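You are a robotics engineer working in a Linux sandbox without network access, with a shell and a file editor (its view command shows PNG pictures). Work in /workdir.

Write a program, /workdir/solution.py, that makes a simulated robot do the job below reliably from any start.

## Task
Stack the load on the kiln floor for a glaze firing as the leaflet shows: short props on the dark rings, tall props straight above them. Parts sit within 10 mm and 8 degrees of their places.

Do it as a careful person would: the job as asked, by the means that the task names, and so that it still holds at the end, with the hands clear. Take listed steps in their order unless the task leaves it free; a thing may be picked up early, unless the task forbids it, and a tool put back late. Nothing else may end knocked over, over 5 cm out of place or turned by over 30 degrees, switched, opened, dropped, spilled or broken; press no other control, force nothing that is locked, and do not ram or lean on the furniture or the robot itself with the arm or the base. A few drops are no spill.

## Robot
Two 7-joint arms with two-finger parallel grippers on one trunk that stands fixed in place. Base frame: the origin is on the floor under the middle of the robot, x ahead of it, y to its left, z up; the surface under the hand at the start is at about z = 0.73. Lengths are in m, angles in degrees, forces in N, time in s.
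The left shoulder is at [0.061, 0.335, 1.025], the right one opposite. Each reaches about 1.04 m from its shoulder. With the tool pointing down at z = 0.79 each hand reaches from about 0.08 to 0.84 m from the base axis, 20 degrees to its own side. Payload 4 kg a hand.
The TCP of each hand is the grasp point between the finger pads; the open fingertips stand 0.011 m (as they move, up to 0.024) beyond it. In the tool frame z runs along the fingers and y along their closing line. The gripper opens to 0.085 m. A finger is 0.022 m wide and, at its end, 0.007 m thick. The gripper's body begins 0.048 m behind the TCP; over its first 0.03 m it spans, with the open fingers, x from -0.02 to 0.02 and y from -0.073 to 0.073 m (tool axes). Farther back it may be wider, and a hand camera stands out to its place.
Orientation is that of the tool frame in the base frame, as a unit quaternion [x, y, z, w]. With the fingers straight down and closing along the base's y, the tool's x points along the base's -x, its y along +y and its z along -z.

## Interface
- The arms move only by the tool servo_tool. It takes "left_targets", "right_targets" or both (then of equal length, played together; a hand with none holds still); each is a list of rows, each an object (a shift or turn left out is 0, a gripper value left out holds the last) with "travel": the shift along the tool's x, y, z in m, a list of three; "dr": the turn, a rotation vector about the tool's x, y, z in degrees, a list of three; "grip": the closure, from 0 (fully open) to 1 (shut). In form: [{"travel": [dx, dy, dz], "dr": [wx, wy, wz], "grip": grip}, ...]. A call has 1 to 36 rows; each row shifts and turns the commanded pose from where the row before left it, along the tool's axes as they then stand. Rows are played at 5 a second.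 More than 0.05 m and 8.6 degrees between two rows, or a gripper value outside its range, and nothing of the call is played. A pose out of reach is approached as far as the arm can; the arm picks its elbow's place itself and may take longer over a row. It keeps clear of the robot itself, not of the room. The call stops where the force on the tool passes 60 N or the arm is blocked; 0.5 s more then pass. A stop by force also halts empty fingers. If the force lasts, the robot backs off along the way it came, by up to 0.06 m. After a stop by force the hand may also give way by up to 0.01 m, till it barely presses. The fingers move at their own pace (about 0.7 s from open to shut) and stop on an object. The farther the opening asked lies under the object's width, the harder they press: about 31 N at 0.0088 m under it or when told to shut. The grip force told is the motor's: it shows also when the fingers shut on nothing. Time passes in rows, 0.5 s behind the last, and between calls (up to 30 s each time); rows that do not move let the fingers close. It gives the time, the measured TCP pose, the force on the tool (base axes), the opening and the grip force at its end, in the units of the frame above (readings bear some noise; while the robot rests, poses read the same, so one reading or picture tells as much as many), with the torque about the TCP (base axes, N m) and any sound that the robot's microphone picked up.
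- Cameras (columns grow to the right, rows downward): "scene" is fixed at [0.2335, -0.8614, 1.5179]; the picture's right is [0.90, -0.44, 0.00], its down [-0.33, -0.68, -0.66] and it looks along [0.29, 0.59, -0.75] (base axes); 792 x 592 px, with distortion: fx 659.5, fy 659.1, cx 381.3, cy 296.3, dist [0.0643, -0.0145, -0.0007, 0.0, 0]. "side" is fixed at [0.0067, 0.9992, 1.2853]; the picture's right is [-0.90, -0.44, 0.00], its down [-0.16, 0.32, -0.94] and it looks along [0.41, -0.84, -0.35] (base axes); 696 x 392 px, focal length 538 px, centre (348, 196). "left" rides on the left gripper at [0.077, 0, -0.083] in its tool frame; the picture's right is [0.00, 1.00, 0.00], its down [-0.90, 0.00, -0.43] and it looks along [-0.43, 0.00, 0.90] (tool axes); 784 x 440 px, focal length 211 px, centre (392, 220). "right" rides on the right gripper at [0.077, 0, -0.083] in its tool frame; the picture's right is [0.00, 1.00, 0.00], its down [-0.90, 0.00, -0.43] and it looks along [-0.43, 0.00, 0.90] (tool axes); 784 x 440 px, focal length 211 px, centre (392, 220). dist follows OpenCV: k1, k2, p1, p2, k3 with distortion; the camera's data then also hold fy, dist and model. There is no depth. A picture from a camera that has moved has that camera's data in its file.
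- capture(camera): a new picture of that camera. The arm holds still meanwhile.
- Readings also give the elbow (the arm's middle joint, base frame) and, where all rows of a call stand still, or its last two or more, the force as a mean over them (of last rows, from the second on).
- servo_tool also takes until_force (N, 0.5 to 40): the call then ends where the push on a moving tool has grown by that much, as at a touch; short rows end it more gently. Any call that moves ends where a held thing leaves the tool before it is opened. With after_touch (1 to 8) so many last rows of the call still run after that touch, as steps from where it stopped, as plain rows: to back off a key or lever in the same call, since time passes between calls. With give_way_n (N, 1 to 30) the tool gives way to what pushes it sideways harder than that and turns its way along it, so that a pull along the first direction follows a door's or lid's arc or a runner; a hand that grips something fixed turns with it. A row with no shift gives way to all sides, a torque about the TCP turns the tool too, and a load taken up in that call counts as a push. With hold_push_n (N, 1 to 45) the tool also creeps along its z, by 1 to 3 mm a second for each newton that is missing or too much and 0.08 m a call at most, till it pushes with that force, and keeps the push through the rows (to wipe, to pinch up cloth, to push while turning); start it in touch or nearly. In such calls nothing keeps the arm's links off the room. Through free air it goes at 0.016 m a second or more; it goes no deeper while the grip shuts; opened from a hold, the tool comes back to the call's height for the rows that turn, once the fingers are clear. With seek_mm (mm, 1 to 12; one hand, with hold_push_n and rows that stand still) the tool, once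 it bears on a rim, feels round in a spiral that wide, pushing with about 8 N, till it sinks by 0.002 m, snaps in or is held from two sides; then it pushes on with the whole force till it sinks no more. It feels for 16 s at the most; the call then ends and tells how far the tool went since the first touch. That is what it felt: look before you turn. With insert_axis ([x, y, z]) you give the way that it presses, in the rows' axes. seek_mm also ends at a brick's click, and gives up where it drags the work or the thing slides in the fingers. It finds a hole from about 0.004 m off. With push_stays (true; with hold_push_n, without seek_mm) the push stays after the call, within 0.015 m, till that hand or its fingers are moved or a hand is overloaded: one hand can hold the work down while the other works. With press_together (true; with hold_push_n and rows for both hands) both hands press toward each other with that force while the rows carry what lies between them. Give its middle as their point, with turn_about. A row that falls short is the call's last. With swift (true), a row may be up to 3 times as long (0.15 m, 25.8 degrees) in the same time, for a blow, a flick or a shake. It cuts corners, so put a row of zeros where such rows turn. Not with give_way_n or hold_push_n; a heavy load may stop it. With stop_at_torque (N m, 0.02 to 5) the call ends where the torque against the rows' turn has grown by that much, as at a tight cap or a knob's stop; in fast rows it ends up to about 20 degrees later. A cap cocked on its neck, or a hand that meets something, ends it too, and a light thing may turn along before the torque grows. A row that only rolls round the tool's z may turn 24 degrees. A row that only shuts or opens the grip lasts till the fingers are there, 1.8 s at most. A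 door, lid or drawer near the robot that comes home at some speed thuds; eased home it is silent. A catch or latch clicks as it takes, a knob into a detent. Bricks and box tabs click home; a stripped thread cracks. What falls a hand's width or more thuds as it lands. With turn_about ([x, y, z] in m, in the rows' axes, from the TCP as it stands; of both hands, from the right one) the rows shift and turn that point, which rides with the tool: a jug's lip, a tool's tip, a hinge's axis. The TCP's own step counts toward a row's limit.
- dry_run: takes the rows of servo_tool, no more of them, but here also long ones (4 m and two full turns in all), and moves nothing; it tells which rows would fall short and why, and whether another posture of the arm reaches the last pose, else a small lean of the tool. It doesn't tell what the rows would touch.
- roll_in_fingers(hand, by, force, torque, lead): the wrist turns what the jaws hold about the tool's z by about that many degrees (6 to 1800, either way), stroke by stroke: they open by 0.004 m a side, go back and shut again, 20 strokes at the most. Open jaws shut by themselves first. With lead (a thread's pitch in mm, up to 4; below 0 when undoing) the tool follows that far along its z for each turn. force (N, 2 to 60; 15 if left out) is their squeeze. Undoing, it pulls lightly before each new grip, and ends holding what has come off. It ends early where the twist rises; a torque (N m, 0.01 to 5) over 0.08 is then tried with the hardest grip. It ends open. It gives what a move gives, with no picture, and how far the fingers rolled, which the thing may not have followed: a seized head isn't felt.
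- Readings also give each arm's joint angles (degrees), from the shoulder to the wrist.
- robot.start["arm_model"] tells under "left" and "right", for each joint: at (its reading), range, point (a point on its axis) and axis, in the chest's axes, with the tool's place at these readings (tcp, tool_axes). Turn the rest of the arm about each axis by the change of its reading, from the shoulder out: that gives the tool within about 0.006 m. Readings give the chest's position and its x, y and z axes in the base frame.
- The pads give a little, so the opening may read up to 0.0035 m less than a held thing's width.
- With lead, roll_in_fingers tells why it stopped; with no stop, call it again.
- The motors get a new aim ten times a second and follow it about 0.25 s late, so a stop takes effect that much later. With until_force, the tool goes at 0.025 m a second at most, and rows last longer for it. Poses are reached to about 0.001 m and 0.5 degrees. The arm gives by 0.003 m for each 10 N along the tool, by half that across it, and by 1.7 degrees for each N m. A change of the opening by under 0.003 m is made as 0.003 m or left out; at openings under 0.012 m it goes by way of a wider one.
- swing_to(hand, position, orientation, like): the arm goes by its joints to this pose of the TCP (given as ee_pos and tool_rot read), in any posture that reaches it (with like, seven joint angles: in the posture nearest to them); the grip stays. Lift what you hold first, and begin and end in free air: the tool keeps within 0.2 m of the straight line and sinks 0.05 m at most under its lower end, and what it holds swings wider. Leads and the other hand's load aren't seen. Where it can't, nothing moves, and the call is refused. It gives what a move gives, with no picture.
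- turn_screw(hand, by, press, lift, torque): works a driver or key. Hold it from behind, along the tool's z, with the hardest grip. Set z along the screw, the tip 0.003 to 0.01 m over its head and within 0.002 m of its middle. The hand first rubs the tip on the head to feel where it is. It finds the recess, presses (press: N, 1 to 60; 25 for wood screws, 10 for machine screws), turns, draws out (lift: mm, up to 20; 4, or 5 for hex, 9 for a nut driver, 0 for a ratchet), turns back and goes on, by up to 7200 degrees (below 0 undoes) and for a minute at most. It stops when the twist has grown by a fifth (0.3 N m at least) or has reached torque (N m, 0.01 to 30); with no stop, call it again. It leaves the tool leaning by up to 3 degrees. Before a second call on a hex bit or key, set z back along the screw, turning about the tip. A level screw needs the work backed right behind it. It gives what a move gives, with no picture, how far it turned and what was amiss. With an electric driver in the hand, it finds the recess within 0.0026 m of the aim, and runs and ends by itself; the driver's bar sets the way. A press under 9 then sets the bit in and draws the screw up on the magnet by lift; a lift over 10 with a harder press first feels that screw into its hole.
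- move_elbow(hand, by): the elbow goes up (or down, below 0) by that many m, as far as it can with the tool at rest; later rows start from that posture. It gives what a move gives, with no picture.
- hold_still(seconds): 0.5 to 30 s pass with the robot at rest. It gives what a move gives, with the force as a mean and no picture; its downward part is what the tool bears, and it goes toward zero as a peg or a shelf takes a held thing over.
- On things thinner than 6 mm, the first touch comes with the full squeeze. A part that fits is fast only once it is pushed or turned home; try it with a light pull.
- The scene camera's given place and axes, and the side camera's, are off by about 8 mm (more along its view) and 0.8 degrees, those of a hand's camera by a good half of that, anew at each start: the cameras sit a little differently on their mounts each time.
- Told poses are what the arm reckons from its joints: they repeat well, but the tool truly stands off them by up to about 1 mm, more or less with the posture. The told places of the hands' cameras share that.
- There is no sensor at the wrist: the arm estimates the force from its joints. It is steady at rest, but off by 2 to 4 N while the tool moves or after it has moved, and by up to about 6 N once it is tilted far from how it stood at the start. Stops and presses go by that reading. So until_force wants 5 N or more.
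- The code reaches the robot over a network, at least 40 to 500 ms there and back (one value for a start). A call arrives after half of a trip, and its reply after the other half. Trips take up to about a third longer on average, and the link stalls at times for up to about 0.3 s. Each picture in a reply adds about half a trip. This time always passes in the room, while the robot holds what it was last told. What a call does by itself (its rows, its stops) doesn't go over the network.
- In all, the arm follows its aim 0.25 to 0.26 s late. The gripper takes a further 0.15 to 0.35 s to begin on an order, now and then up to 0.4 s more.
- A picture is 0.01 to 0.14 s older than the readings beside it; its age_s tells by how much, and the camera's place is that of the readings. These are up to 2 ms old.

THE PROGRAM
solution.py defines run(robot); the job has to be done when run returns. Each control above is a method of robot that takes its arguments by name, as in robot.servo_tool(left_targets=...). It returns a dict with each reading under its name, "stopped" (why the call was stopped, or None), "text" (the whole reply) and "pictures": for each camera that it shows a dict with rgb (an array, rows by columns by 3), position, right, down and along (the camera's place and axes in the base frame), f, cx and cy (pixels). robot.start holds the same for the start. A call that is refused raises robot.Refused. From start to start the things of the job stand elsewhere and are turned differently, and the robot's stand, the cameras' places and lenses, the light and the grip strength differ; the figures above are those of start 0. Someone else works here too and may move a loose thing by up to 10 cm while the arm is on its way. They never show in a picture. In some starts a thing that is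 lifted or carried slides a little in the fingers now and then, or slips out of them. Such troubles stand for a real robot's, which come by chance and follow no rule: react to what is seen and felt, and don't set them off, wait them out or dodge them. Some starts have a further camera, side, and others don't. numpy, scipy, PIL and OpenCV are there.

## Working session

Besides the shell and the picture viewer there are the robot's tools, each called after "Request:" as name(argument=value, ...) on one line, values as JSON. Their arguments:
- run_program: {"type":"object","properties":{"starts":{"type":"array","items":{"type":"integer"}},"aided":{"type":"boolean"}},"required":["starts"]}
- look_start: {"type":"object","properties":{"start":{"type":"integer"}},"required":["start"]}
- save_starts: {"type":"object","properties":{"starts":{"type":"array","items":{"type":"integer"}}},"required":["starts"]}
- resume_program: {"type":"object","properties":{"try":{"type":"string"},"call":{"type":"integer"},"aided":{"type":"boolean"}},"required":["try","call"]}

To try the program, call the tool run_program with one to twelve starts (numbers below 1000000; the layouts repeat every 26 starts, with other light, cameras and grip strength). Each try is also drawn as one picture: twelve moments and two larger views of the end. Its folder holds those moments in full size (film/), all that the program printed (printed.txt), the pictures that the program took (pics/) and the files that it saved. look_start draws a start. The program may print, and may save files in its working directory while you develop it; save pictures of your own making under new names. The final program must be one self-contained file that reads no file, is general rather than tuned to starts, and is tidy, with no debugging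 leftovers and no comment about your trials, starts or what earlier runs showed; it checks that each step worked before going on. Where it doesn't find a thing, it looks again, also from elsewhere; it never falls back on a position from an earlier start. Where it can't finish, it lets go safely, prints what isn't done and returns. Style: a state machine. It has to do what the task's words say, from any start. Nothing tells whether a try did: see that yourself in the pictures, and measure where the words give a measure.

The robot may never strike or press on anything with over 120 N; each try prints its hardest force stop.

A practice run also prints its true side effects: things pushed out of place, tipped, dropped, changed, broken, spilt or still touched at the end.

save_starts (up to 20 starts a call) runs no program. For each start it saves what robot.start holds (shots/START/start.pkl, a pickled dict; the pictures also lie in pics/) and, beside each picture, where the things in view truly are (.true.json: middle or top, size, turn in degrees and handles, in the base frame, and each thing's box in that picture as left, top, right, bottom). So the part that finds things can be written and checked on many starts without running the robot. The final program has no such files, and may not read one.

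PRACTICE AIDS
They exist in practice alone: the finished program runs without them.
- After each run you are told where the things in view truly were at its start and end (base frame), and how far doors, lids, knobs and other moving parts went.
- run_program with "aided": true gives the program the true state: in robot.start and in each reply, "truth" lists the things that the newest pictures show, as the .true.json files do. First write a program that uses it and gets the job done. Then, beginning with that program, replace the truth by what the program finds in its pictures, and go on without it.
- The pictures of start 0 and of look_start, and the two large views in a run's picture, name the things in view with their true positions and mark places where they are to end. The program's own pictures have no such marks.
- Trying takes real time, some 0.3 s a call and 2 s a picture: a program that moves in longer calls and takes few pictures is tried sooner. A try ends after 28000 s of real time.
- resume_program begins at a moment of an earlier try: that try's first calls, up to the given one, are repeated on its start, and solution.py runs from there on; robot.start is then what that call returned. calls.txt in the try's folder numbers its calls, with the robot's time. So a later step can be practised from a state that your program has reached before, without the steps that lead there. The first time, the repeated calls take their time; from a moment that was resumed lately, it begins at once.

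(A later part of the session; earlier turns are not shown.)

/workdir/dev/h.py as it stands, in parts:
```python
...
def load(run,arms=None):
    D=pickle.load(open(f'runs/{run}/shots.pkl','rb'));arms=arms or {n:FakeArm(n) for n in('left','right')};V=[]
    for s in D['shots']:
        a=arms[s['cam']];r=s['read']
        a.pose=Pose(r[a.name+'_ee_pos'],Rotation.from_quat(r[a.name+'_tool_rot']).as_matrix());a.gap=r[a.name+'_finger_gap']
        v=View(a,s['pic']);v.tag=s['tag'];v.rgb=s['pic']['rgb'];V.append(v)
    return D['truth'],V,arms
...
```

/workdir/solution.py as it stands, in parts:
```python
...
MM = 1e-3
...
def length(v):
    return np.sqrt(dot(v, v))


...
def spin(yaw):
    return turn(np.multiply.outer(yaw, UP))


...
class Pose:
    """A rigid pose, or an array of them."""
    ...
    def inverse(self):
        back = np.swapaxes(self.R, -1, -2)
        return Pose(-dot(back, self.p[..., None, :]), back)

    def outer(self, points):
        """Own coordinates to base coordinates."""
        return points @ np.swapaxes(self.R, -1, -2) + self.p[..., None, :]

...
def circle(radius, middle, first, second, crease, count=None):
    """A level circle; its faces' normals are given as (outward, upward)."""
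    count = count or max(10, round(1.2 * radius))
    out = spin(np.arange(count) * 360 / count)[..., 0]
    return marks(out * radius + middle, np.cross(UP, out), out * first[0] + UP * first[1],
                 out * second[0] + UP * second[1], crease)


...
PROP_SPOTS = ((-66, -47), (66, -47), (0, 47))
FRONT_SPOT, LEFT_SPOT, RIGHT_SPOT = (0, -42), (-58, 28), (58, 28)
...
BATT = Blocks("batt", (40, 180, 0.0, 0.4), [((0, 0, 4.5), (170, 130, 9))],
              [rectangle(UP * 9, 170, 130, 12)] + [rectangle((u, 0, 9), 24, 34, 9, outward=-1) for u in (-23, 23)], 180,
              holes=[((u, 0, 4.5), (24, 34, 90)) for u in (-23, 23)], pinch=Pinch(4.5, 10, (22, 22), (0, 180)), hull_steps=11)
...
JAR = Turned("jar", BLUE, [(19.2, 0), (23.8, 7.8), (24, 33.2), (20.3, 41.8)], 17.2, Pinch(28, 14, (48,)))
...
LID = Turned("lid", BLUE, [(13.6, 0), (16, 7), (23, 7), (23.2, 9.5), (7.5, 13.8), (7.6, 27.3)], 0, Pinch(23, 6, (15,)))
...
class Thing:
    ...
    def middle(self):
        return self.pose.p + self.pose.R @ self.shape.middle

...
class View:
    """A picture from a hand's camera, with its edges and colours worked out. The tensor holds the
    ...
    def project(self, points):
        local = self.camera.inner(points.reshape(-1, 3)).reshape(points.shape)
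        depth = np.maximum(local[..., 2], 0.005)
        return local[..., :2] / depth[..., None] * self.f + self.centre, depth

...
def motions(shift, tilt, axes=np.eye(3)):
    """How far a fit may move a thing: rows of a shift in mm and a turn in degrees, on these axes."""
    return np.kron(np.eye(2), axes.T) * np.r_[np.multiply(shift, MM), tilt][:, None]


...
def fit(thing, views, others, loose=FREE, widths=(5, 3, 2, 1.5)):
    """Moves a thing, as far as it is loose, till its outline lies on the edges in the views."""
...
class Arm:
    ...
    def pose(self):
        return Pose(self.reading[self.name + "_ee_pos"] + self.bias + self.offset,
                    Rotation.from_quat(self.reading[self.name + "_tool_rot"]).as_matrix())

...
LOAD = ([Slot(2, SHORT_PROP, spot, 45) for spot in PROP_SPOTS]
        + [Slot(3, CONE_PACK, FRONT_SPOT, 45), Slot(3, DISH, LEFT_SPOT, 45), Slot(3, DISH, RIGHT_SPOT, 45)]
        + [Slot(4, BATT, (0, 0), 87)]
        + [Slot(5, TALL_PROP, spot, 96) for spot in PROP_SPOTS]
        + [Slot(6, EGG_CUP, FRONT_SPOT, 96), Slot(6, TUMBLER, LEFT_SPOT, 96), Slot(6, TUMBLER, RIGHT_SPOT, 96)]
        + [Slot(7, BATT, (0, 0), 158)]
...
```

```bash
cd /workdir && grep -nE "^(PROP_SPOTS|FRONT_SPOT|LEFT_SPOT|RIGHT_SPOT|FLOOR|KILN)" solution.py; sed -n '/^class View/,/def vents/p' solution.py | head -70; sed -n '/^def fit/,/^    return Sighting/p' solution.py | head -30; sed -n '/^class Thing/,/^class /p' solution.py | head -40; cat dev/t22.py | head -30
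```

```text
279:PROP_SPOTS = ((-66, -47), (66, -47), (0, 47))
280:FRONT_SPOT, LEFT_SPOT, RIGHT_SPOT = (0, -42), (-58, 28), (58, 28)
286:FLOOR = Blocks("kiln floor", (44, 14, 0.1, 0.55), [((0, 0, 22.5), (220, 180, 45)), ((0, -97, 24), (60, 14, 24))],
class View:
    """A picture from a hand's camera, with its edges and colours worked out. The tensor holds the
    edges' doubled direction and their power, in units of the faintest edge that counts."""

    def __init__(self, arm, picture):
        self.arm, self.tool, self.gap = arm, arm.pose, arm.gap
        axes = np.transpose([picture["right"], picture["down"], picture["along"]])
        self.told = Pose(picture["position"], Rotation.from_matrix(axes).as_matrix())
        self.f, self.centre = picture["f"], np.array([picture["cx"], picture["cy"]]) - 0.5
        image = cv2.GaussianBlur(picture["rgb"].astype(np.float32), (0, 0), 0.8)
        grey, hsv = image.mean(-1), cv2.cvtColor(cv2.GaussianBlur(image, (0, 0), 1.0), cv2.COLOR_RGB2HSV)[..., :2]
        light = cv2.GaussianBlur(grey, (0, 0), 3)[..., None] + 30
        gx, gy = (cv2.Sobel(image, -1, *order, scale=1 / 8) / light for order in ((1, 0), (0, 1)))
        power = dot(gx, gx) + dot(gy, gy)
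        self.faint = max(0.012, 2 * float(np.sqrt(np.median(power))))
        tensor = np.dstack([dot(gx, gx) - dot(gy, gy), 2 * dot(gx, gy)])
        field = cv2.GaussianBlur(tensor / (power[..., None] + (1.5 * self.faint) ** 2), (0, 0), 1.0)
        busy = cv2.blur(length(field), (51, 51)) - length(cv2.blur(field, (51, 51)))
        self.grey, self.hsv, self.busy, self.tensor = map(np.float16, (grey, hsv, busy, tensor / self.faint ** 2))
        self.mount()
        self.open = self.past_fingers()
        self.field = np.float16(np.dstack([field * self.open[..., None], self.open]))

    def mount(self):
        """Takes over the arm's calibration."""
        self.camera = self.told.shifted(self.arm.offset) @ Pose(self.arm.mount[:3], turn(self.arm.mount[3:]))

    def past_fingers(self):
        """A mask of the pixels that the fingers leave open."""
        mask = np.ones(self.grey.shape, np.uint8)
        round_about = spin(np.arange(0, 360, 45))[:, :2, 0]
        for spheres in hand_parts(self.gap)[:7]:
            pixels, depth = self.project(self.tool.outer(spheres[:, :3]))
            ring = pixels[:, None] + round_about * (self.f * spheres[:, 3] / depth + 2)[:, None, None]
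            cv2.fillConvexPoly(mask, cv2.convexHull(np.int32(ring.reshape(-1, 2))), 0)
        mask[[0, 1, -2, -1]] = mask[:, [0, 1, -2, -1]] = 0
        return mask

    def project(self, points):
        local = self.camera.inner(points.reshape(-1, 3)).reshape(points.shape)
        depth = np.maximum(local[..., 2], 0.005)
        return local[..., :2] / depth[..., None] * self.f + self.centre, depth

    def slant(self, point):
        return angle(point - self.camera.p, self.camera.axis)

    def sees(self, points):
        return sample(self.open, self.project(points)[0], cv2.INTER_NEAREST) > 0

    def across(self, points, tangents, steps):
        """Pixels at these steps across each edge, and how fast a shift of its point moves it that way."""
        pixels, depth = self.project(points)
        side = unit(np.cross(points - self.camera.p, tangents))
        normal = (side @ self.camera.R)[:, :2]
        gain = side * (self.f / depth / np.maximum(length(normal), 0.1))[:, None]
        return pixels[:, None] + steps[:, None] * unit(normal)[:, None], normal, gain

    def edges(self, points, tangents, width, dark_lines=False):
        """For each point: its gain, the pixels to the likeliest edge within a width, and how sure that is."""
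        steps = np.arange(-width - 1, width + 1.1, 0.5)
        pixels, normal, gain = self.across(points, tangents, steps)
        if dark_lines:
            apart = 2 * unit(normal)[:, None]
            a, b, c = (sample(self.grey, pixels + k * apart, cv2.INTER_CUBIC) for k in (-1, 0, 1))
            response = np.maximum((a + c) / 2 - b, 0) / (b + 30) / 2 / self.faint
        else:
            response = np.sqrt(np.maximum(dot(sample(self.tensor, pixels, cv2.INTER_CUBIC), doubled(normal)[:, None]), 0))
        before, here, after = response[:, :-2], response[:, 1:-1], response[:, 2:]
        sure = (here >= before) * (here > after) * here ** 2 / (here ** 2 + 1)
        best = np.arange(len(here)), np.argmax(sure * here ** 0.3 * np.exp(-0.5 * (steps[1:-1] / width) ** 2), 1)
def fit(thing, views, others, loose=FREE, widths=(5, 3, 2, 1.5)):
    """Moves a thing, as far as it is loose, till its outline lies on the edges in the views."""
    shape, middle, moved, now = thing.shape, thing.middle, np.zeros(len(loose)), thing
    if not shape.period:
        loose = np.c_[loose[:, :3], loose[:, 3:] - np.outer(loose[:, 3:] @ thing.pose.axis, thing.pose.axis)]
    for index, width in enumerate(widths):
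        if index % 2 == 0:
            outlines = [(view, *view.outline(now, others)) for view in views]
            outlines = [o for o in outlines if o[4] > 0.15]
        if not outlines:
            return Sighting(thing)
        found = [view.edges(now.pose.outer(points), tangents @ now.pose.R.T, width) for view, points, tangents, *_ in outlines]
        gains, offs, sure = map(np.concatenate, zip(*found))
        points, weights = (np.concatenate([o[i] for o in outlines]) for i in (1, 3))
        slopes = np.c_[gains, np.radians(np.cross(now.pose.outer(points) - now.middle, gains))] @ loose.T
        trust = sure * weights
        step = np.zeros(len(loose))
        for scale in np.linspace(width, max(width / 3, 0.6), 4):
            weighted = slopes.T * (trust / (1 + ((offs - slopes @ step) / scale) ** 2)) / max(1.0, width / 2) ** 2
            step = np.linalg.solve(weighted @ slopes + np.eye(len(loose)), weighted @ offs - moved)
        moved += step
        shift, twist = np.split(moved @ loose, 2)
        R = turn(twist) @ thing.pose.R
        now = Thing(shape, Pose(middle + shift - R @ shape.middle, R))
    matched = trust * np.exp(-0.5 * (offs - slopes @ step) ** 2)
    edges = matched.sum() / (weights.sum() + 3)
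    if len(outlines) > 1:
        # An outline has to match in every direction, which one along a mere straight edge doesn't.
        some, every = ((unit(gains).T * share) @ unit(gains) + np.eye(3) for share in (matched, weights))
        edges = min(edges, 1.35 * np.linalg.eigvals(np.linalg.solve(every, some)).real.min())
class Thing:
    shape: Shape
    pose: Pose

    @property
    def middle(self):
        return self.pose.p + self.pose.R @ self.shape.middle

    @property
    def top(self):
        return self.pose.outer(self.shape.hull)[:, 2].max()

    @property
    def tilt(self):
        return angle(self.pose.axis, UP)

    def distance(self, points):
        return self.shape.distance(self.pose.inner(points))

    def reversed(self):
        """Its pose with the other end for its foot."""
        return self.pose @ Pose(2 * self.shape.middle, turn([180, 0, 0]))


def fingertip(gap):
    """How far beyond the TCP the fingertips stand at an opening."""
    return np.sqrt(0.0575 ** 2 - (gap / 2 - 0.0055) ** 2) - 0.033


def hand_parts(gap):
    """The hand at an opening, as groups of spheres (x, y, z, radius) in the tool frame."""
    def bar(xs, a, b, count):
        return np.array([(x, *q) for x in xs for q in np.linspace(a, b, count)]) * MM
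    y, z = gap / MM / 2, fingertip(gap) / MM
    wide, narrow = (-9, -3, 3, 9), (-7, 7)
    finger = [np.vstack([bar(wide, (y + 2, z - 2, 2), (y + 2, z - 36, 2), 7), bar(wide, (y + 5, z - 2, 2), (y + 5, z - 6, 2), 2),
                         bar(wide, (y + 11, z - 10, 2), (y + 11, z - 36, 2), 5)]),
              np.vstack([bar(narrow, (y + 9, z - 44, 8), (y + 25, z - 51, 8), 3),
                         bar(narrow, (y + 32, z - 58, 9), (63, -90, 9), 5)]),
              bar((-12, 0, 12), (y + 8, z - 50, 8), (13, -80, 8), 5)]
exec(open('dev/h.py').read())
import re
def one(R,i):
    x=R.S[i]
    if x['focus'] is None or x['held'] is None: return
    T=R.things(i);J=job(R,i,T);v=R.view(i);a=FakeArm(x['cam']);a.pose=Pose(*x['tool']);a.gap=x['gap'];J.arm=a
    th=T[x['focus']];J.move=Move(a,th,Pose(*x['held']),a.gap,None);J.look=lambda:v
    e=Thing(th.shape,a.pose@J.move.held);J.measure_hold()
    c=[q for q in x['truth'] if NAME.get(q['name']) is th.shape]
    q=min(c,key=lambda q:length(e.middle-q['centre'])) if c else None
    return th,e,q
for rn in sys.argv[1:]:
    R=Run(rn);L=open(R.dir+'/log.txt').read().split('\n');last=None
    for l in L:
        m=re.match(r'\s+pic (\d+)',l)
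        if m: last=int(m[1])
        if 'hold expected' in l:
            old=l.split('| change')[1].split('|')[0]
            try: r=one(R,last)
            except Exception as ex: print(rn,last,'ERR',ex);continue
            if not r: continue
            th,e,q=r;d=(th.middle-e.middle)*1e3;tw=th.pose.twist_to(e.pose);o=np.array(eval(old.split()[0]));otw=float(old.split()[1])
            if length(d-o)>1.0 or abs(tw-otw)>3 or tw>3:
                print(rn,last,R.S[last]['state'],th.shape.name,'old',old,'new',d.round(1),round(tw),'| true',(np.array(q['centre'])-e.middle).round(4)*1e3 if q else None,'tilt',round(e.tilt),round(th.tilt),q and q['tilt'])
```

```bash
cd /workdir && cat > dev/verify034.py <<'EOF'
import sys,glob,json,os,cv2,numpy as np
sys.path.insert(0,'.')
from solution import *
E={
130:((.563,-.1,-90),dict(S=[(.619,-.1),(.524,-.166),(.523,-.034)],T=[(.617,-.1),(.526,-.033),(.523,-.166)],B=[(.572,-.099),(.569,-.1)],W=[(.601,-.157),(.599,-.158),(.6,-.042),(.599,-.041),(.53,-.099),(.53,-.1),(.598,-.042)])),
131:((.414,.074,6),dict(S=[(.409,.129),(.484,.042),(.352,.028)],T=[(.482,.042),(.408,.129),(.353,.027)],B=[(.412,.083),(.413,.082)],W=[(.353,.104),(.468,.115),(.467,.116),(.353,.103),(.416,.04),(.416,.04),(.351,.103)])),
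132:((.563,-.05,-90),dict(S=[(.617,-.05),(.522,-.116),(.524,.015)],T=[(.523,.016),(.524,-.116),(.614,-.05)],B=[(.571,-.051),(.57,-.05)],W=[(.598,-.11),(.599,-.107),(.599,.008),(.599,.008),(.529,-.05),(.528,-.05),(.598,.008)])),
133:((.413,-.05,-90),dict(S=[(.372,-.116),(.467,-.05),(.372,.016)],T=[(.373,.016),(.374,-.116)],B=[(.42,-.05),(.42,-.05)],W=[(.447,-.109),(.45,.008),(.449,.008),(.447,-.107),(.379,-.05),(.378,-.051),(.448,.008)])),
134:((.413,-.05,-90),dict(S=[(.468,-.049),(.373,-.115),(.374,.017)],T=[(.373,.017),(.469,-.051),(.373,-.114)],B=[(.421,-.05),(.42,-.05)],W=[(.45,-.108),(.449,.008),(.449,.009),(.447,-.109),(.379,-.05),(.378,-.05),(.449,.009)])),
135:((.513,-.1,-90),dict(S=[(.474,-.166),(.566,-.099),(.473,-.034)],T=[(.568,-.099),(.473,-.034),(.474,-.166)],B=[(.521,-.099),(.521,-.1)],W=[(.55,-.157),(.549,-.158),(.548,-.041),(.549,-.042),(.479,-.1),(.479,-.1),(.548,-.042)])),
136:((.58,-.13,96),dict(S=[(.525,-.135),(.612,-.061),(.624,-.192)],T=[(.614,-.061),(.525,-.135),(.626,-.192)],B=[(.572,-.13),(.572,-.131)],W=[(.538,-.076),(.537,-.077),(.55,-.191),(.549,-.191),(.613,-.126),(.614,-.127),(.55,-.191)])),
137:((.463,0,-90),dict(S=[(.517,0),(.424,-.066),(.423,.066)],T=[(.518,0),(.423,-.064),(.425,.066)],B=[(.469,.001),(.471,0)],W=[(.499,-.059),(.5,-.056),(.497,.059),(.5,.057),(.429,0),(.429,0),(.498,.059)])),
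138:((.563,.1,-90),dict(S=[(.617,.1),(.524,.035),(.524,.166)],T=[(.617,.1),(.523,.166),(.522,.034)],B=[(.571,.1),(.571,.101)],W=[(.601,.041),(.599,.158),(.599,.158),(.598,.042),(.529,.1),(.53,.1),(.598,.158)])),
139:((.515,-.086,90),dict(S=[(.459,-.085),(.555,-.15),(.554,-.019)],T=[(.554,-.151),(.459,-.086),(.555,-.019)],B=[(.507,-.086),(.507,-.086)],W=[(.48,-.028),(.479,-.028),(.478,-.143),(.479,-.143),(.549,-.085),(.55,-.087),(.479,-.144)])),
}
class A:
    offset=np.zeros(3);mount=np.zeros(6);gap=0.085
def view(f):
    p=json.load(open(f[:-4]+'.json'));p['rgb']=cv2.imread(f)[...,::-1].copy()
    a=A();cam=Pose(p['position'],Rotation.from_matrix(np.transpose([p['right'],p['down'],p['along']])).as_matrix())
    m=Pose([0.077,0,-0.083],Rotation.from_matrix(np.transpose([[0,1,0],[-.9,0,-.43],[-.43,0,.9]])).as_matrix())
    a.pose=cam@m.inverse();return View(a,p)
for s,((x,y,yaw),P) in E.items():
    R=spin(yaw);F=Pose(np.array([x,y,0.7385])+R@[0,0.007,0],R)
    err=lambda pts,spots:max(min(length(F.outer(np.array([[*q,0]])*MM)[0,:2]-p) for q in spots) for p in pts)*1e3
    line='%d true: short %.1f tall %.1f batt %.1f ware %.1f |'%(s,err(P['S'],PROP_SPOTS),err(P['T'],PROP_SPOTS),err(P['B'],[(0,0)]),err(P['W'],[FRONT_SPOT,LEFT_SPOT,RIGHT_SPOT]))
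    fs=sorted(glob.glob('runs/034_start%d/pics/*.png'%s),key=lambda f:int(os.path.basename(f).split('_')[0]))
    V=[view(f) for f in fs[-3:]]
    T=[Thing(sl.shape,F@Pose(np.array([*sl.spot,sl.height])*MM)) for sl in LOAD]
    rel=[]
    for v in V:
        d={}
        for t in T[13:]:
            g=fit(t,[v],[o for o in T if o is not t],motions((8,8,0),(0,0,0),np.eye(3)),(8,5,3,2,1.5))
            d[t.shape.name]=((g.thing.pose.p-t.pose.p)[:2]*1e3,g.quality)
        rel.append(d)
    for n in ('cup','disc','vase',JAR.name,LID.name):
        o=np.median([d[n][0]-d[BATT.name][0] for d in rel],0)
        line+=' %s %.1f (q%.2f)'%(n,length(o),max(d[n][1] for d in rel))
    print(line)
    if s==133:
        t=T[9];ims=[]
        for f in fs:
            n=int(os.path.basename(f).split('_')[0])
            if 250<n<400 and ('left' in f or 'right' in f):
                v=view(f);px,dep=v.project(t.middle[None])
                if dep[0]>0.3 or not(60<px[0,0]<720 and 60<px[0,1]<380):continue
                g=fit(t,[v],T[:9],motions((8,8,0),(0,0,0),np.eye(3)),(8,5,3,2,1.5))
                if g.quality>0.5: ims.append((f,px[0],((g.thing.pose.p-t.pose.p)[:2]*1e3).round(1),round(g.quality,2)))
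        for i in ims: print('   rear tall prop',i[0][-13:],i[2],i[3])
        out=[]
        for f,px,*_ in ims[-4:]:
            im=cv2.imread(f);cv2.circle(im,tuple(np.int32(px)),3,(0,255,0),-1);cv2.putText(im,f[-13:],(2,16),0,.6,(0,255,255),2);out.append(im[:,150:650])
        while len(out)%2: out.append(out[0]*0)
        if out: cv2.imwrite('view/prop133.png',np.vstack([np.hstack(out[i:i+2]) for i in range(0,len(out),2)]))
EOF
python3 dev/verify034.py
```

```text
130 true: short 2.0 tall 3.2 batt 2.2 ware 3.2 | cup 0.3 (q0.86) disc 1.2 (q0.79) vase 2.3 (q0.76) jar 1.1 (q0.67) lid 1.2 (q0.77)
131 true: short 1.4 tall 2.0 batt 2.4 ware 1.8 | cup 1.7 (q0.86) disc 1.5 (q0.75) vase 2.4 (q0.75) jar 2.6 (q0.67) lid 1.5 (q0.74)
132 true: short 1.4 tall 3.0 batt 1.4 ware 2.0 | cup 0.6 (q0.85) disc 1.2 (q0.82) vase 1.5 (q0.79) jar 0.4 (q0.75) lid 0.5 (q0.75)
133 true: short 1.0 tall 1.0 batt 0.0 ware 2.0 | cup 0.8 (q0.64) disc 2.5 (q0.75) vase 1.2 (q0.61) jar 0.2 (q0.64) lid 3.2 (q0.71)
   rear tall prop 298_right.png [-2.5  1.3] 0.55
   rear tall prop 302_right.png [-1.5  2. ] 0.76
   rear tall prop 316_right.png [1.5 0.3] 0.7
   rear tall prop 320_right.png [0.2 1.4] 0.82
   rear tall prop 334_right.png [ 0.1 -2. ] 0.66
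   rear tall prop 338_right.png [ 0.  -1.5] 0.65
   rear tall prop 370_right.png [-0.5  3.1] 0.72
   rear tall prop 374_right.png [-1.   2.1] 0.82
   rear tall prop 377_right.png [0.6 1.2] 0.78
   rear tall prop 379_right.png [ 0.8 -0.5] 0.76
   rear tall prop 382_right.png [-0.9  1.2] 0.78
134 true: short 1.4 tall 2.2 batt 1.0 ware 2.0 | cup 1.6 (q0.69) disc 1.2 (q0.76) vase 3.4 (q0.64) jar 1.4 (q0.72) lid 3.8 (q0.73)
135 true: short 1.4 tall 1.4 batt 1.4 ware 2.2 | cup 1.8 (q0.78) disc 0.4 (q0.74) vase 1.6 (q0.76) jar 2.6 (q0.62) lid 3.7 (q0.58)
136 true: short 2.7 tall 1.4 batt 1.3 ware 2.4 | cup 0.9 (q0.80) disc 0.4 (q0.78) vase 1.6 (q0.72) jar 1.2 (q0.61) lid 3.5 (q0.64)
137 true: short 1.0 tall 2.0 batt 1.4 ware 2.8 | cup 1.0 (q0.74) disc 1.6 (q0.77) vase 2.5 (q0.67) jar 2.5 (q0.67) lid 2.9 (q0.71)
138 true: short 1.4 tall 1.0 batt 1.4 ware 3.2 | cup 2.4 (q0.64) disc 4.5 (q0.69) vase 5.0 (q0.65) jar 3.2 (q0.66) lid 2.0 (q0.53)
139 true: short 2.2 tall 2.0 batt 1.0 ware 2.2 | cup 2.3 (q0.70) disc 1.5 (q0.69) vase 4.0 (q0.62) jar 1.5 (q0.70) lid 2.0 (q0.51)
```

View /workdir/view/prop133.png

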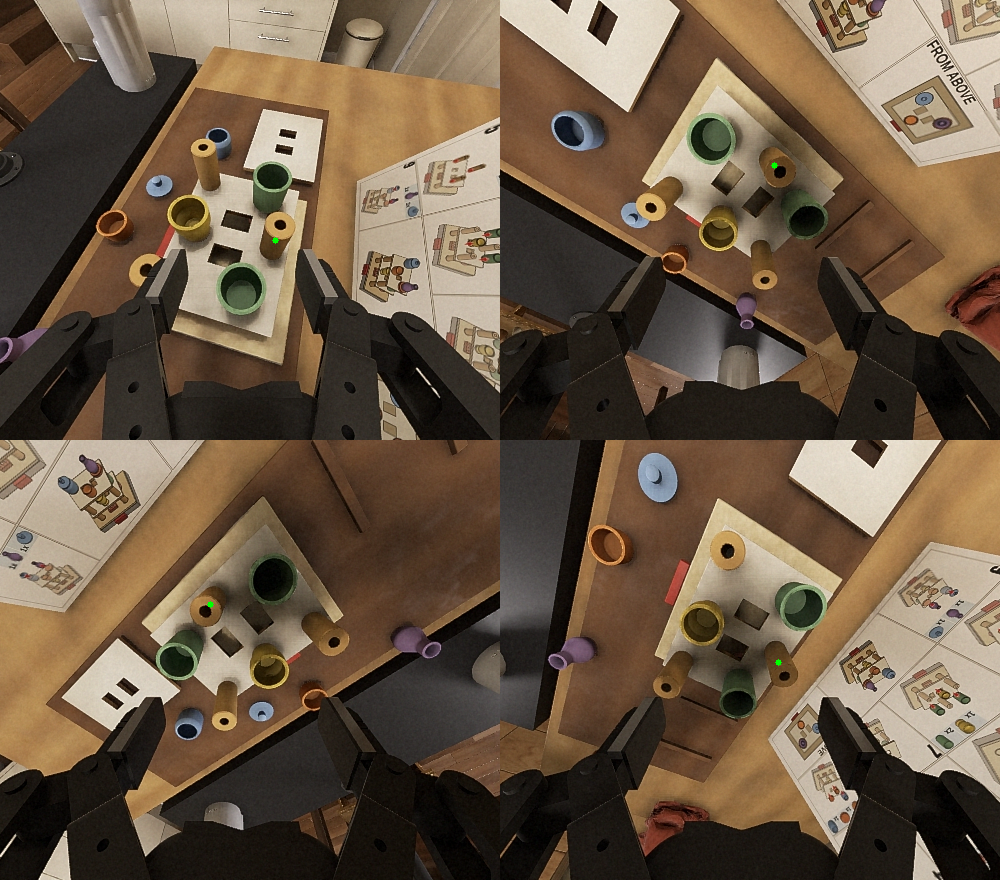

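Request:
run_program(starts=[140,141,142,143,144,145,146,147])

```text
start 140: the program ran to its end; ended at 883 s after 452 calls; force stops 0; side effects: none; picture: runs/035_start140/film.png
truly, at the start (base frame, m): kiln floor middle [0.513, 0.0, 0.761], turned -90.0 degrees; short kiln prop middle [0.309, 0.369, 0.76], turned 101.0 degrees; short kiln prop middle [0.557, 0.383, 0.76], turned -49.0 degrees; short kiln prop middle [0.35, 0.24, 0.76], turned -90.0 degrees; vented kiln batt middle [0.555, 0.255, 0.751], turned -90.0 degrees; tall kiln prop middle [0.512, -0.444, 0.743], turned 1.0 degrees; tall kiln prop middle [0.376, -0.456, 0.761], turned -111.0 degrees; tall kiln prop middle [0.437, -0.328, 0.77], turned 3.0 degrees; vented kiln batt middle [0.555, -0.255, 0.751], turned -90.0 degrees; salt dish middle [0.475, 0.41, 0.749], turned 162.0 degrees; small tumbler middle [0.463, -0.449, 0.749], turned -176.0 degrees; salt dish middle [0.43, 0.275, 0.752], turned -90.0 degrees; small tumbler middle [0.43, -0.28, 0.764], turned -90.0 degrees; cone pack middle [0.447, 0.223, 0.756], turned 1.0 degrees; egg cup middle [0.392, -0.191, 0.76], turned 81.0 degrees; little jar middle [0.415, 0.168, 0.76], turned 8.0 degrees
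truly, at the end (base frame, m): kiln floor middle [0.513, 0.0, 0.761], turned -90.0 degrees; short kiln prop middle [0.568, -0.001, 0.805], turned 176.0 degrees; short kiln prop middle [0.472, -0.065, 0.805], turned -153.0 degrees; short kiln prop middle [0.474, 0.066, 0.805], turned 122.0 degrees; vented kiln batt middle [0.52, 0.0, 0.901], turned -90.0 degrees; tall kiln prop middle [0.568, -0.002, 0.866], turned 29.0 degrees; tall kiln prop middle [0.475, -0.066, 0.866], turned 37.0 degrees; tall kiln prop middle [0.473, 0.066, 0.866], turned -102.0 degrees; vented kiln batt middle [0.521, -0.001, 0.83], turned -90.0 degrees; salt dish middle [0.548, -0.059, 0.797], turned -46.0 degrees; small tumbler middle [0.549, -0.057, 0.86], turned 33.0 degrees; salt dish middle [0.548, 0.057, 0.797], turned -30.0 degrees; small tumbler middle [0.549, 0.057, 0.86], turned 44.0 degrees; cone pack middle [0.477, 0.0, 0.801], turned -90.0 degrees; egg cup middle [0.478, -0.001, 0.856], turned -131.0 degrees; little jar middle [0.549, 0.059, 0.927], turned -65.0 degrees
The load is stacked.

start 141: the program ran to its end; ended at 881 s after 426 calls; force stops 0; side effects: none; picture: runs/035_start141/film.png
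truly, at the start (base frame, m): kiln floor middle [0.463, 0.05, 0.761], turned -90.0 degrees; short kiln prop middle [0.297, 0.363, 0.76], turned 120.0 degrees; short kiln prop middle [0.347, 0.386, 0.76], turned -69.0 degrees; short kiln prop middle [0.37, 0.288, 0.76], turned -117.0 degrees; vented kiln batt middle [0.505, 0.305, 0.751], turned -90.0 degrees; tall kiln prop middle [0.316, -0.403, 0.761], turned 124.0 degrees; tall kiln prop middle [0.319, -0.217, 0.77], turned 35.0 degrees; tall kiln prop middle [0.369, -0.401, 0.743], turned 180.0 degrees; vented kiln batt middle [0.505, -0.205, 0.751], turned -90.0 degrees; salt dish middle [0.371, 0.464, 0.748], turned 18.0 degrees; small tumbler middle [0.353, -0.298, 0.764], turned 166.0 degrees; salt dish middle [0.448, 0.427, 0.752], turned 3.0 degrees; small tumbler middle [0.502, -0.418, 0.755], turned -168.0 degrees; cone pack middle [0.3, 0.22, 0.756], turned -90.0 degrees; egg cup middle [0.38, -0.155, 0.76], turned -90.0 degrees; little jar middle [0.365, 0.219, 0.76], turned 148.0 degrees
truly, at the end (base frame, m): kiln floor middle [0.463, 0.05, 0.761], turned -90.0 degrees; short kiln prop middle [0.423, -0.016, 0.805], turned -17.0 degrees; short kiln prop middle [0.518, 0.05, 0.805], turned 157.0 degrees; short kiln prop middle [0.424, 0.116, 0.805], turned -87.0 degrees; vented kiln batt middle [0.469, 0.051, 0.901], turned -90.0 degrees; tall kiln prop middle [0.423, -0.016, 0.866], turned -85.0 degrees; tall kiln prop middle [0.424, 0.116, 0.866], turned -68.0 degrees; tall kiln prop middle [0.518, 0.049, 0.866], turned -41.0 degrees; vented kiln batt middle [0.47, 0.05, 0.83], turned -90.0 degrees; salt dish middle [0.5, -0.008, 0.797], turned -23.0 degrees; small tumbler middle [0.5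, 0.107, 0.86], turned 88.0 degrees; salt dish middle [0.5, 0.107, 0.797], turned -162.0 degrees; small tumbler middle [0.499, -0.009, 0.86], turned 29.0 degrees; cone pack middle [0.428, 0.05, 0.801], turned -90.0 degrees; egg cup middle [0.429, 0.05, 0.856], turned -120.0 degrees; little jar middle [0.5, 0.108, 0.927], turned -166.0 degrees
The load is stacked.

start 142: the program ran to its end; ended at 981 s after 461 calls; force stops 0; side effects: none; picture: runs/035_start142/film.png
truly, at the start (base frame, m): kiln floor middle [0.513, -0.05, 0.761], turned -90.0 degrees; short kiln prop middle [0.347, 0.344, 0.76], turned -6.0 degrees; short kiln prop middle [0.319, 0.258, 0.76], turned 161.0 degrees; short kiln prop middle [0.35, 0.19, 0.76], turned -90.0 degrees; vented kiln batt middle [0.555, 0.205, 0.751], turned -90.0 degrees; tall kiln prop middle [0.389, -0.554, 0.761], turned 47.0 degrees; tall kiln prop middle [0.477, -0.526, 0.761], turned -52.0 degrees; tall kiln prop middle [0.441, -0.288, 0.77], turned 13.0 degrees; vented kiln batt middle [0.555, -0.305, 0.751], turned -90.0 degrees; salt dish middle [0.499, 0.346, 0.752], turned 48.0 degrees; small tumbler middle [0.419, -0.504, 0.749], turned -1.0 degrees; salt dish middle [0.436, 0.261, 0.752], turned -39.0 degrees; small tumbler middle [0.332, -0.43, 0.764], turned 38.0 degrees; cone pack middle [0.354, 0.137, 0.756], turned -9.0 degrees; egg cup middle [0.558, -0.432, 0.76], turned -5.0 degrees; little jar middle [0.43, 0.14, 0.76], turned -90.0 degrees
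truly, at the end (base frame, m): kiln floor middle [0.513, -0.05, 0.761], turned -90.0 degrees; short kiln prop middle [0.568, -0.05, 0.805], turned 66.0 degrees; short kiln prop middle [0.474, -0.116, 0.805], turned 72.0 degrees; short kiln prop middle [0.474, 0.016, 0.805], turned -180.0 degrees; vented kiln batt middle [0.521, -0.049, 0.901], turned -90.0 degrees; tall kiln prop middle [0.568, -0.05, 0.866], turned 150.0 degrees; tall kiln prop middle [0.475, -0.117, 0.866], turned -131.0 degrees; tall kiln prop middle [0.473, 0.016, 0.866], turned -77.0 degrees; vented kiln batt middle [0.521, -0.05, 0.83], turned -90.0 degrees; salt dish middle [0.55, -0.108, 0.797], turned 2.0 degrees; small tumbler middle [0.549, -0.107, 0.86], turned -89.0 degrees; salt dish middle [0.549, 0.008, 0.797], turned 65.0 degrees; small tumbler middle [0.548, 0.01, 0.86], turned -157.0 degrees; cone pack middle [0.479, -0.05, 0.801], turned -90.0 degrees; egg cup middle [0.478, -0.049, 0.856], turned -135.0 degrees; little jar middle [0.549, 0.009, 0.927], turned 150.0 degrees
Halted in CARRY: stopped in row 4 (left hand): the held thing left the tool; the commanded pose is now the measured one
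The load is stacked.

start 143: the program ran to its end; ended at 809 s after 425 calls; force stops 0; side effects: none; picture: runs/035_start143/film.png
truly, at the start (base frame, m): kiln floor middle [0.463, 0.05, 0.761], turned -90.0 degrees; short kiln prop middle [0.439, 0.479, 0.743], turned -180.0 degrees; short kiln prop middle [0.382, 0.449, 0.76], turned 42.0 degrees; short kiln prop middle [0.282, 0.292, 0.76], turned 176.0 degrees; vented kiln batt middle [0.505, 0.305, 0.751], turned -90.0 degrees; tall kiln prop middle [0.528, -0.392, 0.761], turned -5.0 degrees; tall kiln prop middle [0.439, -0.325, 0.77], turned -27.0 degrees; tall kiln prop middle [0.641, -0.224, 0.743], turned -94.0 degrees; vented kiln batt middle [0.505, -0.205, 0.751], turned -90.0 degrees; salt dish middle [0.318, 0.412, 0.752], turned 179.0 degrees; small tumbler middle [0.421, -0.417, 0.755], turned 3.0 degrees; salt dish middle [0.38, 0.325, 0.752], turned -90.0 degrees; small tumbler middle [0.34, -0.199, 0.764], turned 52.0 degrees; cone pack middle [0.269, -0.007, 0.756], turned -151.0 degrees; egg cup middle [0.342, -0.312, 0.76], turned -21.0 degrees; little jar middle [0.38, 0.24, 0.76], turned -90.0 degrees
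truly, at the end (base frame, m): kiln floor middle [0.463, 0.05, 0.761], turned -90.0 degrees; short kiln prop middle [0.517, 0.049, 0.805], turned 4.0 degrees; short kiln prop middle [0.424, -0.016, 0.805], turned -92.0 degrees; short kiln prop middle [0.424, 0.116, 0.805], turned -154.0 degrees; vented kiln batt middle [0.47, 0.05, 0.901], turned -90.0 degrees; tall kiln prop middle [0.423, -0.015, 0.866], turned 26.0 degrees; tall kiln prop middle [0.423, 0.116, 0.866], turned -118.0 degrees; tall kiln prop middle [0.518, 0.053, 0.866], turned -49.0 degrees; vented kiln batt middle [0.471, 0.05, 0.83], turned -90.0 degrees; salt dish middle [0.499, -0.008, 0.797], turned -135.0 degrees; small tumbler middle [0.499, -0.007, 0.86], turned -75.0 degrees; salt dish middle [0.499, 0.108, 0.797], turned 165.0 degrees; small tumbler middle [0.5, 0.107, 0.86], turned -38.0 degrees; cone pack middle [0.429, 0.049, 0.801], turned -89.0 degrees; egg cup middle [0.428, 0.05, 0.856], turned 101.0 degrees; little jar middle [0.498, 0.108, 0.927], turned -16.0 degrees
The load is stacked.

start 144: the program ran to its end; ended at 1058 s after 453 calls; force stops 0; side effects: none; picture: runs/035_start144/film.png
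truly, at the start (base frame, m): kiln floor middle [0.474, 0.087, 0.761], turned 95.0 degrees; short kiln prop middle [0.396, 0.398, 0.76], turned -85.0 degrees; short kiln prop middle [0.304, 0.433, 0.76], turned 130.0 degrees; short kiln prop middle [0.3, 0.29, 0.76], turned -90.0 degrees; vented kiln batt middle [0.505, 0.305, 0.751], turned -90.0 degrees; tall kiln prop middle [0.438, -0.345, 0.77], turned 12.0 degrees; tall kiln prop middle [0.398, -0.416, 0.761], turned 169.0 degrees; tall kiln prop middle [0.33, -0.235, 0.77], turned 20.0 degrees; vented kiln batt middle [0.505, -0.205, 0.751], turned -90.0 degrees; salt dish middle [0.478, 0.46, 0.749], turned 139.0 degrees; small tumbler middle [0.313, -0.34, 0.764], turned -152.0 degrees; salt dish middle [0.38, 0.325, 0.752], turned -90.0 degrees; small tumbler middle [0.392, -0.253, 0.764], turned -33.0 degrees; cone pack middle [0.3, 0.22, 0.756], turned -90.0 degrees; egg cup middle [0.483, -0.388, 0.749], turned -177.0 degrees; little jar middle [0.359, 0.25, 0.76], turned 121.0 degrees
truly, at the end (base frame, m): kiln floor middle [0.474, 0.087, 0.761], turned 95.0 degrees; short kiln prop middle [0.507, 0.156, 0.805], turned -66.0 degrees; short kiln prop middle [0.419, 0.082, 0.805], turned 135.0 degrees; short kiln prop middle [0.517, 0.023, 0.805], turned -147.0 degrees; vented kiln batt middle [0.465, 0.086, 0.83], turned -85.0 degrees; tall kiln prop middle [0.508, 0.156, 0.866], turned -57.0 degrees; tall kiln prop middle [0.418, 0.082, 0.866], turned -36.0 degrees; tall kiln prop middle [0.518, 0.023, 0.866], turned -95.0 degrees; vented kiln batt middle [0.465, 0.086, 0.901], turned -85.0 degrees; salt dish middle [0.434, 0.142, 0.797], turned -84.0 degrees; small tumbler middle [0.434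, 0.141, 0.86], turned 121.0 degrees; salt dish middle [0.442, 0.026, 0.797], turned -160.0 degrees; small tumbler middle [0.442, 0.027, 0.86], turned 79.0 degrees; cone pack middle [0.508, 0.089, 0.801], turned 95.0 degrees; egg cup middle [0.508, 0.09, 0.856], turned 34.0 degrees; little jar middle [0.443, 0.026, 0.927], turned 171.0 degrees
The load is stacked.

start 145: the program ran to its end; ended at 891 s after 431 calls; force stops 0; side effects: none; picture: runs/035_start145/film.png
truly, at the start (base frame, m): kiln floor middle [0.566, 0.051, 0.761], turned -90.0 degrees; short kiln prop middle [0.371, 0.341, 0.76], turned -20.0 degrees; short kiln prop middle [0.465, 0.477, 0.743], turned -2.0 degrees; short kiln prop middle [0.586, 0.187, 0.76], turned 91.0 degrees; vented kiln batt middle [0.606, 0.307, 0.751], turned -90.0 degrees; tall kiln prop middle [0.391, -0.285, 0.77], turned 139.0 degrees; tall kiln prop middle [0.539, -0.34, 0.77], turned -89.0 degrees; tall kiln prop middle [0.578, -0.431, 0.761], turned 54.0 degrees; vented kiln batt middle [0.61, -0.203, 0.751], turned -90.0 degrees; salt dish middle [0.503, 0.46, 0.749], turned 125.0 degrees; small tumbler middle [0.597, -0.338, 0.764], turned 62.0 degrees; salt dish middle [0.36, 0.417, 0.752], turned 119.0 degrees; small tumbler middle [0.424, -0.344, 0.764], turned -70.0 degrees; cone pack middle [0.401, 0.22, 0.756], turned -90.0 degrees; egg cup middle [0.484, -0.154, 0.76], turned -90.0 degrees; little jar middle [0.481, 0.241, 0.76], turned -90.0 degrees
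truly, at the end (base frame, m): kiln floor middle [0.566, 0.051, 0.761], turned -90.0 degrees; short kiln prop middle [0.528, -0.015, 0.805], turned -124.0 degrees; short kiln prop middle [0.621, 0.052, 0.805], turned -164.0 degrees; short kiln prop middle [0.527, 0.117, 0.805], turned -149.0 degrees; vented kiln batt middle [0.574, 0.051, 0.901], turned -90.0 degrees; tall kiln prop middle [0.526, 0.116, 0.866], turned 79.0 degrees; tall kiln prop middle [0.527, -0.015, 0.866], turned -89.0 degrees; tall kiln prop middle [0.62, 0.051, 0.866], turned -139.0 degrees; vented kiln batt middle [0.574, 0.051, 0.83], turned -89.0 degrees; salt dish middle [0.601, 0.11, 0.797], turned -87.0 degrees; small tumbler middle [0.602, 0.109, 0.86], turned -103.0 degrees; salt dish middle [0.603, -0.007, 0.797], turned -45.0 degrees; small tumbler middle [0.602, -0.006, 0.86], turned -59.0 degrees; cone pack middle [0.531, 0.051, 0.801], turned -90.0 degrees; egg cup middle [0.532, 0.05, 0.856], turned 91.0 degrees; little jar middle [0.602, 0.109, 0.927], turned 60.0 degrees
The load is stacked.

start 146: the program ran to its end; ended at 832 s after 439 calls; force stops 0; side effects: none; picture: runs/035_start146/film.png
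truly, at the start (base frame, m): kiln floor middle [0.463, 0.0, 0.761], turned -90.0 degrees; short kiln prop middle [0.507, 0.381, 0.76], turned 173.0 degrees; short kiln prop middle [0.263, 0.312, 0.76], turned -8.0 degrees; short kiln prop middle [0.3, 0.24, 0.76], turned -90.0 degrees; vented kiln batt middle [0.505, 0.255, 0.751], turned -90.0 degrees; tall kiln prop middle [0.302, -0.316, 0.77], turned -152.0 degrees; tall kiln prop middle [0.374, -0.498, 0.761], turned -15.0 degrees; tall kiln prop middle [0.285, -0.256, 0.77], turned 83.0 degrees; vented kiln batt middle [0.505, -0.255, 0.751], turned -90.0 degrees; salt dish middle [0.434, 0.397, 0.752], turned -39.0 degrees; small tumbler middle [0.388, -0.204, 0.764], turned -62.0 degrees; salt dish middle [0.355, 0.282, 0.752], turned 68.0 degrees; small tumbler middle [0.561, -0.428, 0.749], turned 3.0 degrees; cone pack middle [0.315, 0.186, 0.756], turned 82.0 degrees; egg cup middle [0.455, -0.473, 0.751], turned 26.0 degrees; little jar middle [0.38, 0.19, 0.76], turned -90.0 degrees
truly, at the end (base frame, m): kiln floor middle [0.463, 0.0, 0.761], turned -90.0 degrees; short kiln prop middle [0.518, 0.001, 0.805], turned 34.0 degrees; short kiln prop middle [0.423, -0.065, 0.805], turned -175.0 degrees; short kiln prop middle [0.424, 0.067, 0.805], turned 118.0 degrees; vented kiln batt middle [0.471, 0.001, 0.83], turned -90.0 degrees; tall kiln prop middle [0.424, -0.066, 0.866], turned 118.0 degrees; tall kiln prop middle [0.516, 0.001, 0.866], turned 13.0 degrees; tall kiln prop middle [0.426, 0.066, 0.866], turned 20.0 degrees; vented kiln batt middle [0.47, 0.0, 0.901], turned -90.0 degrees; salt dish middle [0.499, -0.057, 0.797], turned -88.0 degrees; small tumbler middle [0.498, 0.059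, 0.86], turned -136.0 degrees; salt dish middle [0.499, 0.058, 0.797], turned 115.0 degrees; small tumbler middle [0.498, -0.056, 0.86], turned 89.0 degrees; cone pack middle [0.428, 0.0, 0.801], turned -90.0 degrees; egg cup middle [0.429, -0.001, 0.856], turned -33.0 degrees; little jar middle [0.499, 0.059, 0.927], turned -11.0 degrees
The load is stacked.

start 147: the program ran to its end; ended at 825 s after 417 calls; force stops 0; side effects: none; picture: runs/035_start147/film.png
truly, at the start (base frame, m): kiln floor middle [0.413, 0.05, 0.761], turned -90.0 degrees; short kiln prop middle [0.212, 0.403, 0.76], turned 119.0 degrees; short kiln prop middle [0.27, 0.37, 0.76], turned -146.0 degrees; short kiln prop middle [0.25, 0.29, 0.76], turned -90.0 degrees; vented kiln batt middle [0.455, 0.305, 0.751], turned -90.0 degrees; tall kiln prop middle [0.338, -0.399, 0.761], turned 134.0 degrees; tall kiln prop middle [0.257, -0.407, 0.761], turned 170.0 degrees; tall kiln prop middle [0.411, -0.404, 0.761], turned -94.0 degrees; vented kiln batt middle [0.455, -0.205, 0.751], turned -90.0 degrees; salt dish middle [0.318, 0.429, 0.752], turned 76.0 degrees; small tumbler middle [0.33, -0.305, 0.764], turned -90.0 degrees; salt dish middle [0.391, 0.43, 0.752], turned 77.0 degrees; small tumbler middle [0.35, -0.239, 0.764], turned 125.0 degrees; cone pack middle [0.225, 0.233, 0.756], turned -31.0 degrees; egg cup middle [0.347, -0.158, 0.76], turned -97.0 degrees; little jar middle [0.33, 0.24, 0.76], turned -90.0 degrees
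truly, at the end (base frame, m): kiln floor middle [0.413, 0.05, 0.761], turned -90.0 degrees; short kiln prop middle [0.467, 0.051, 0.805], turned -10.0 degrees; short kiln prop middle [0.374, -0.014, 0.805], turned 48.0 degrees; short kiln prop middle [0.373, 0.117, 0.805], turned -180.0 degrees; vented kiln batt middle [0.421, 0.051, 0.83], turned -90.0 degrees; tall kiln prop middle [0.374, 0.117, 0.866], turned 88.0 degrees; tall kiln prop middle [0.467, 0.051, 0.866], turned 126.0 degrees; tall kiln prop middle [0.374, -0.016, 0.866], turned 26.0 degrees; vented kiln batt middle [0.42, 0.051, 0.901], turned -90.0 degrees; salt dish middle [0.449, -0.007, 0.797], turned 121.0 degrees; small tumbler middle [0.45, -0.007, 0.86], turned -150.0 degrees; salt dish middle [0.449, 0.108, 0.797], turned 45.0 degrees; small tumbler middle [0.449, 0.108, 0.86], turned 18.0 degrees; cone pack middle [0.379, 0.05, 0.801], turned -90.0 degrees; egg cup middle [0.379, 0.05, 0.856], turned -14.0 degrees; little jar middle [0.449, 0.109, 0.927], turned -15.0 degrees
The load is stacked.
```

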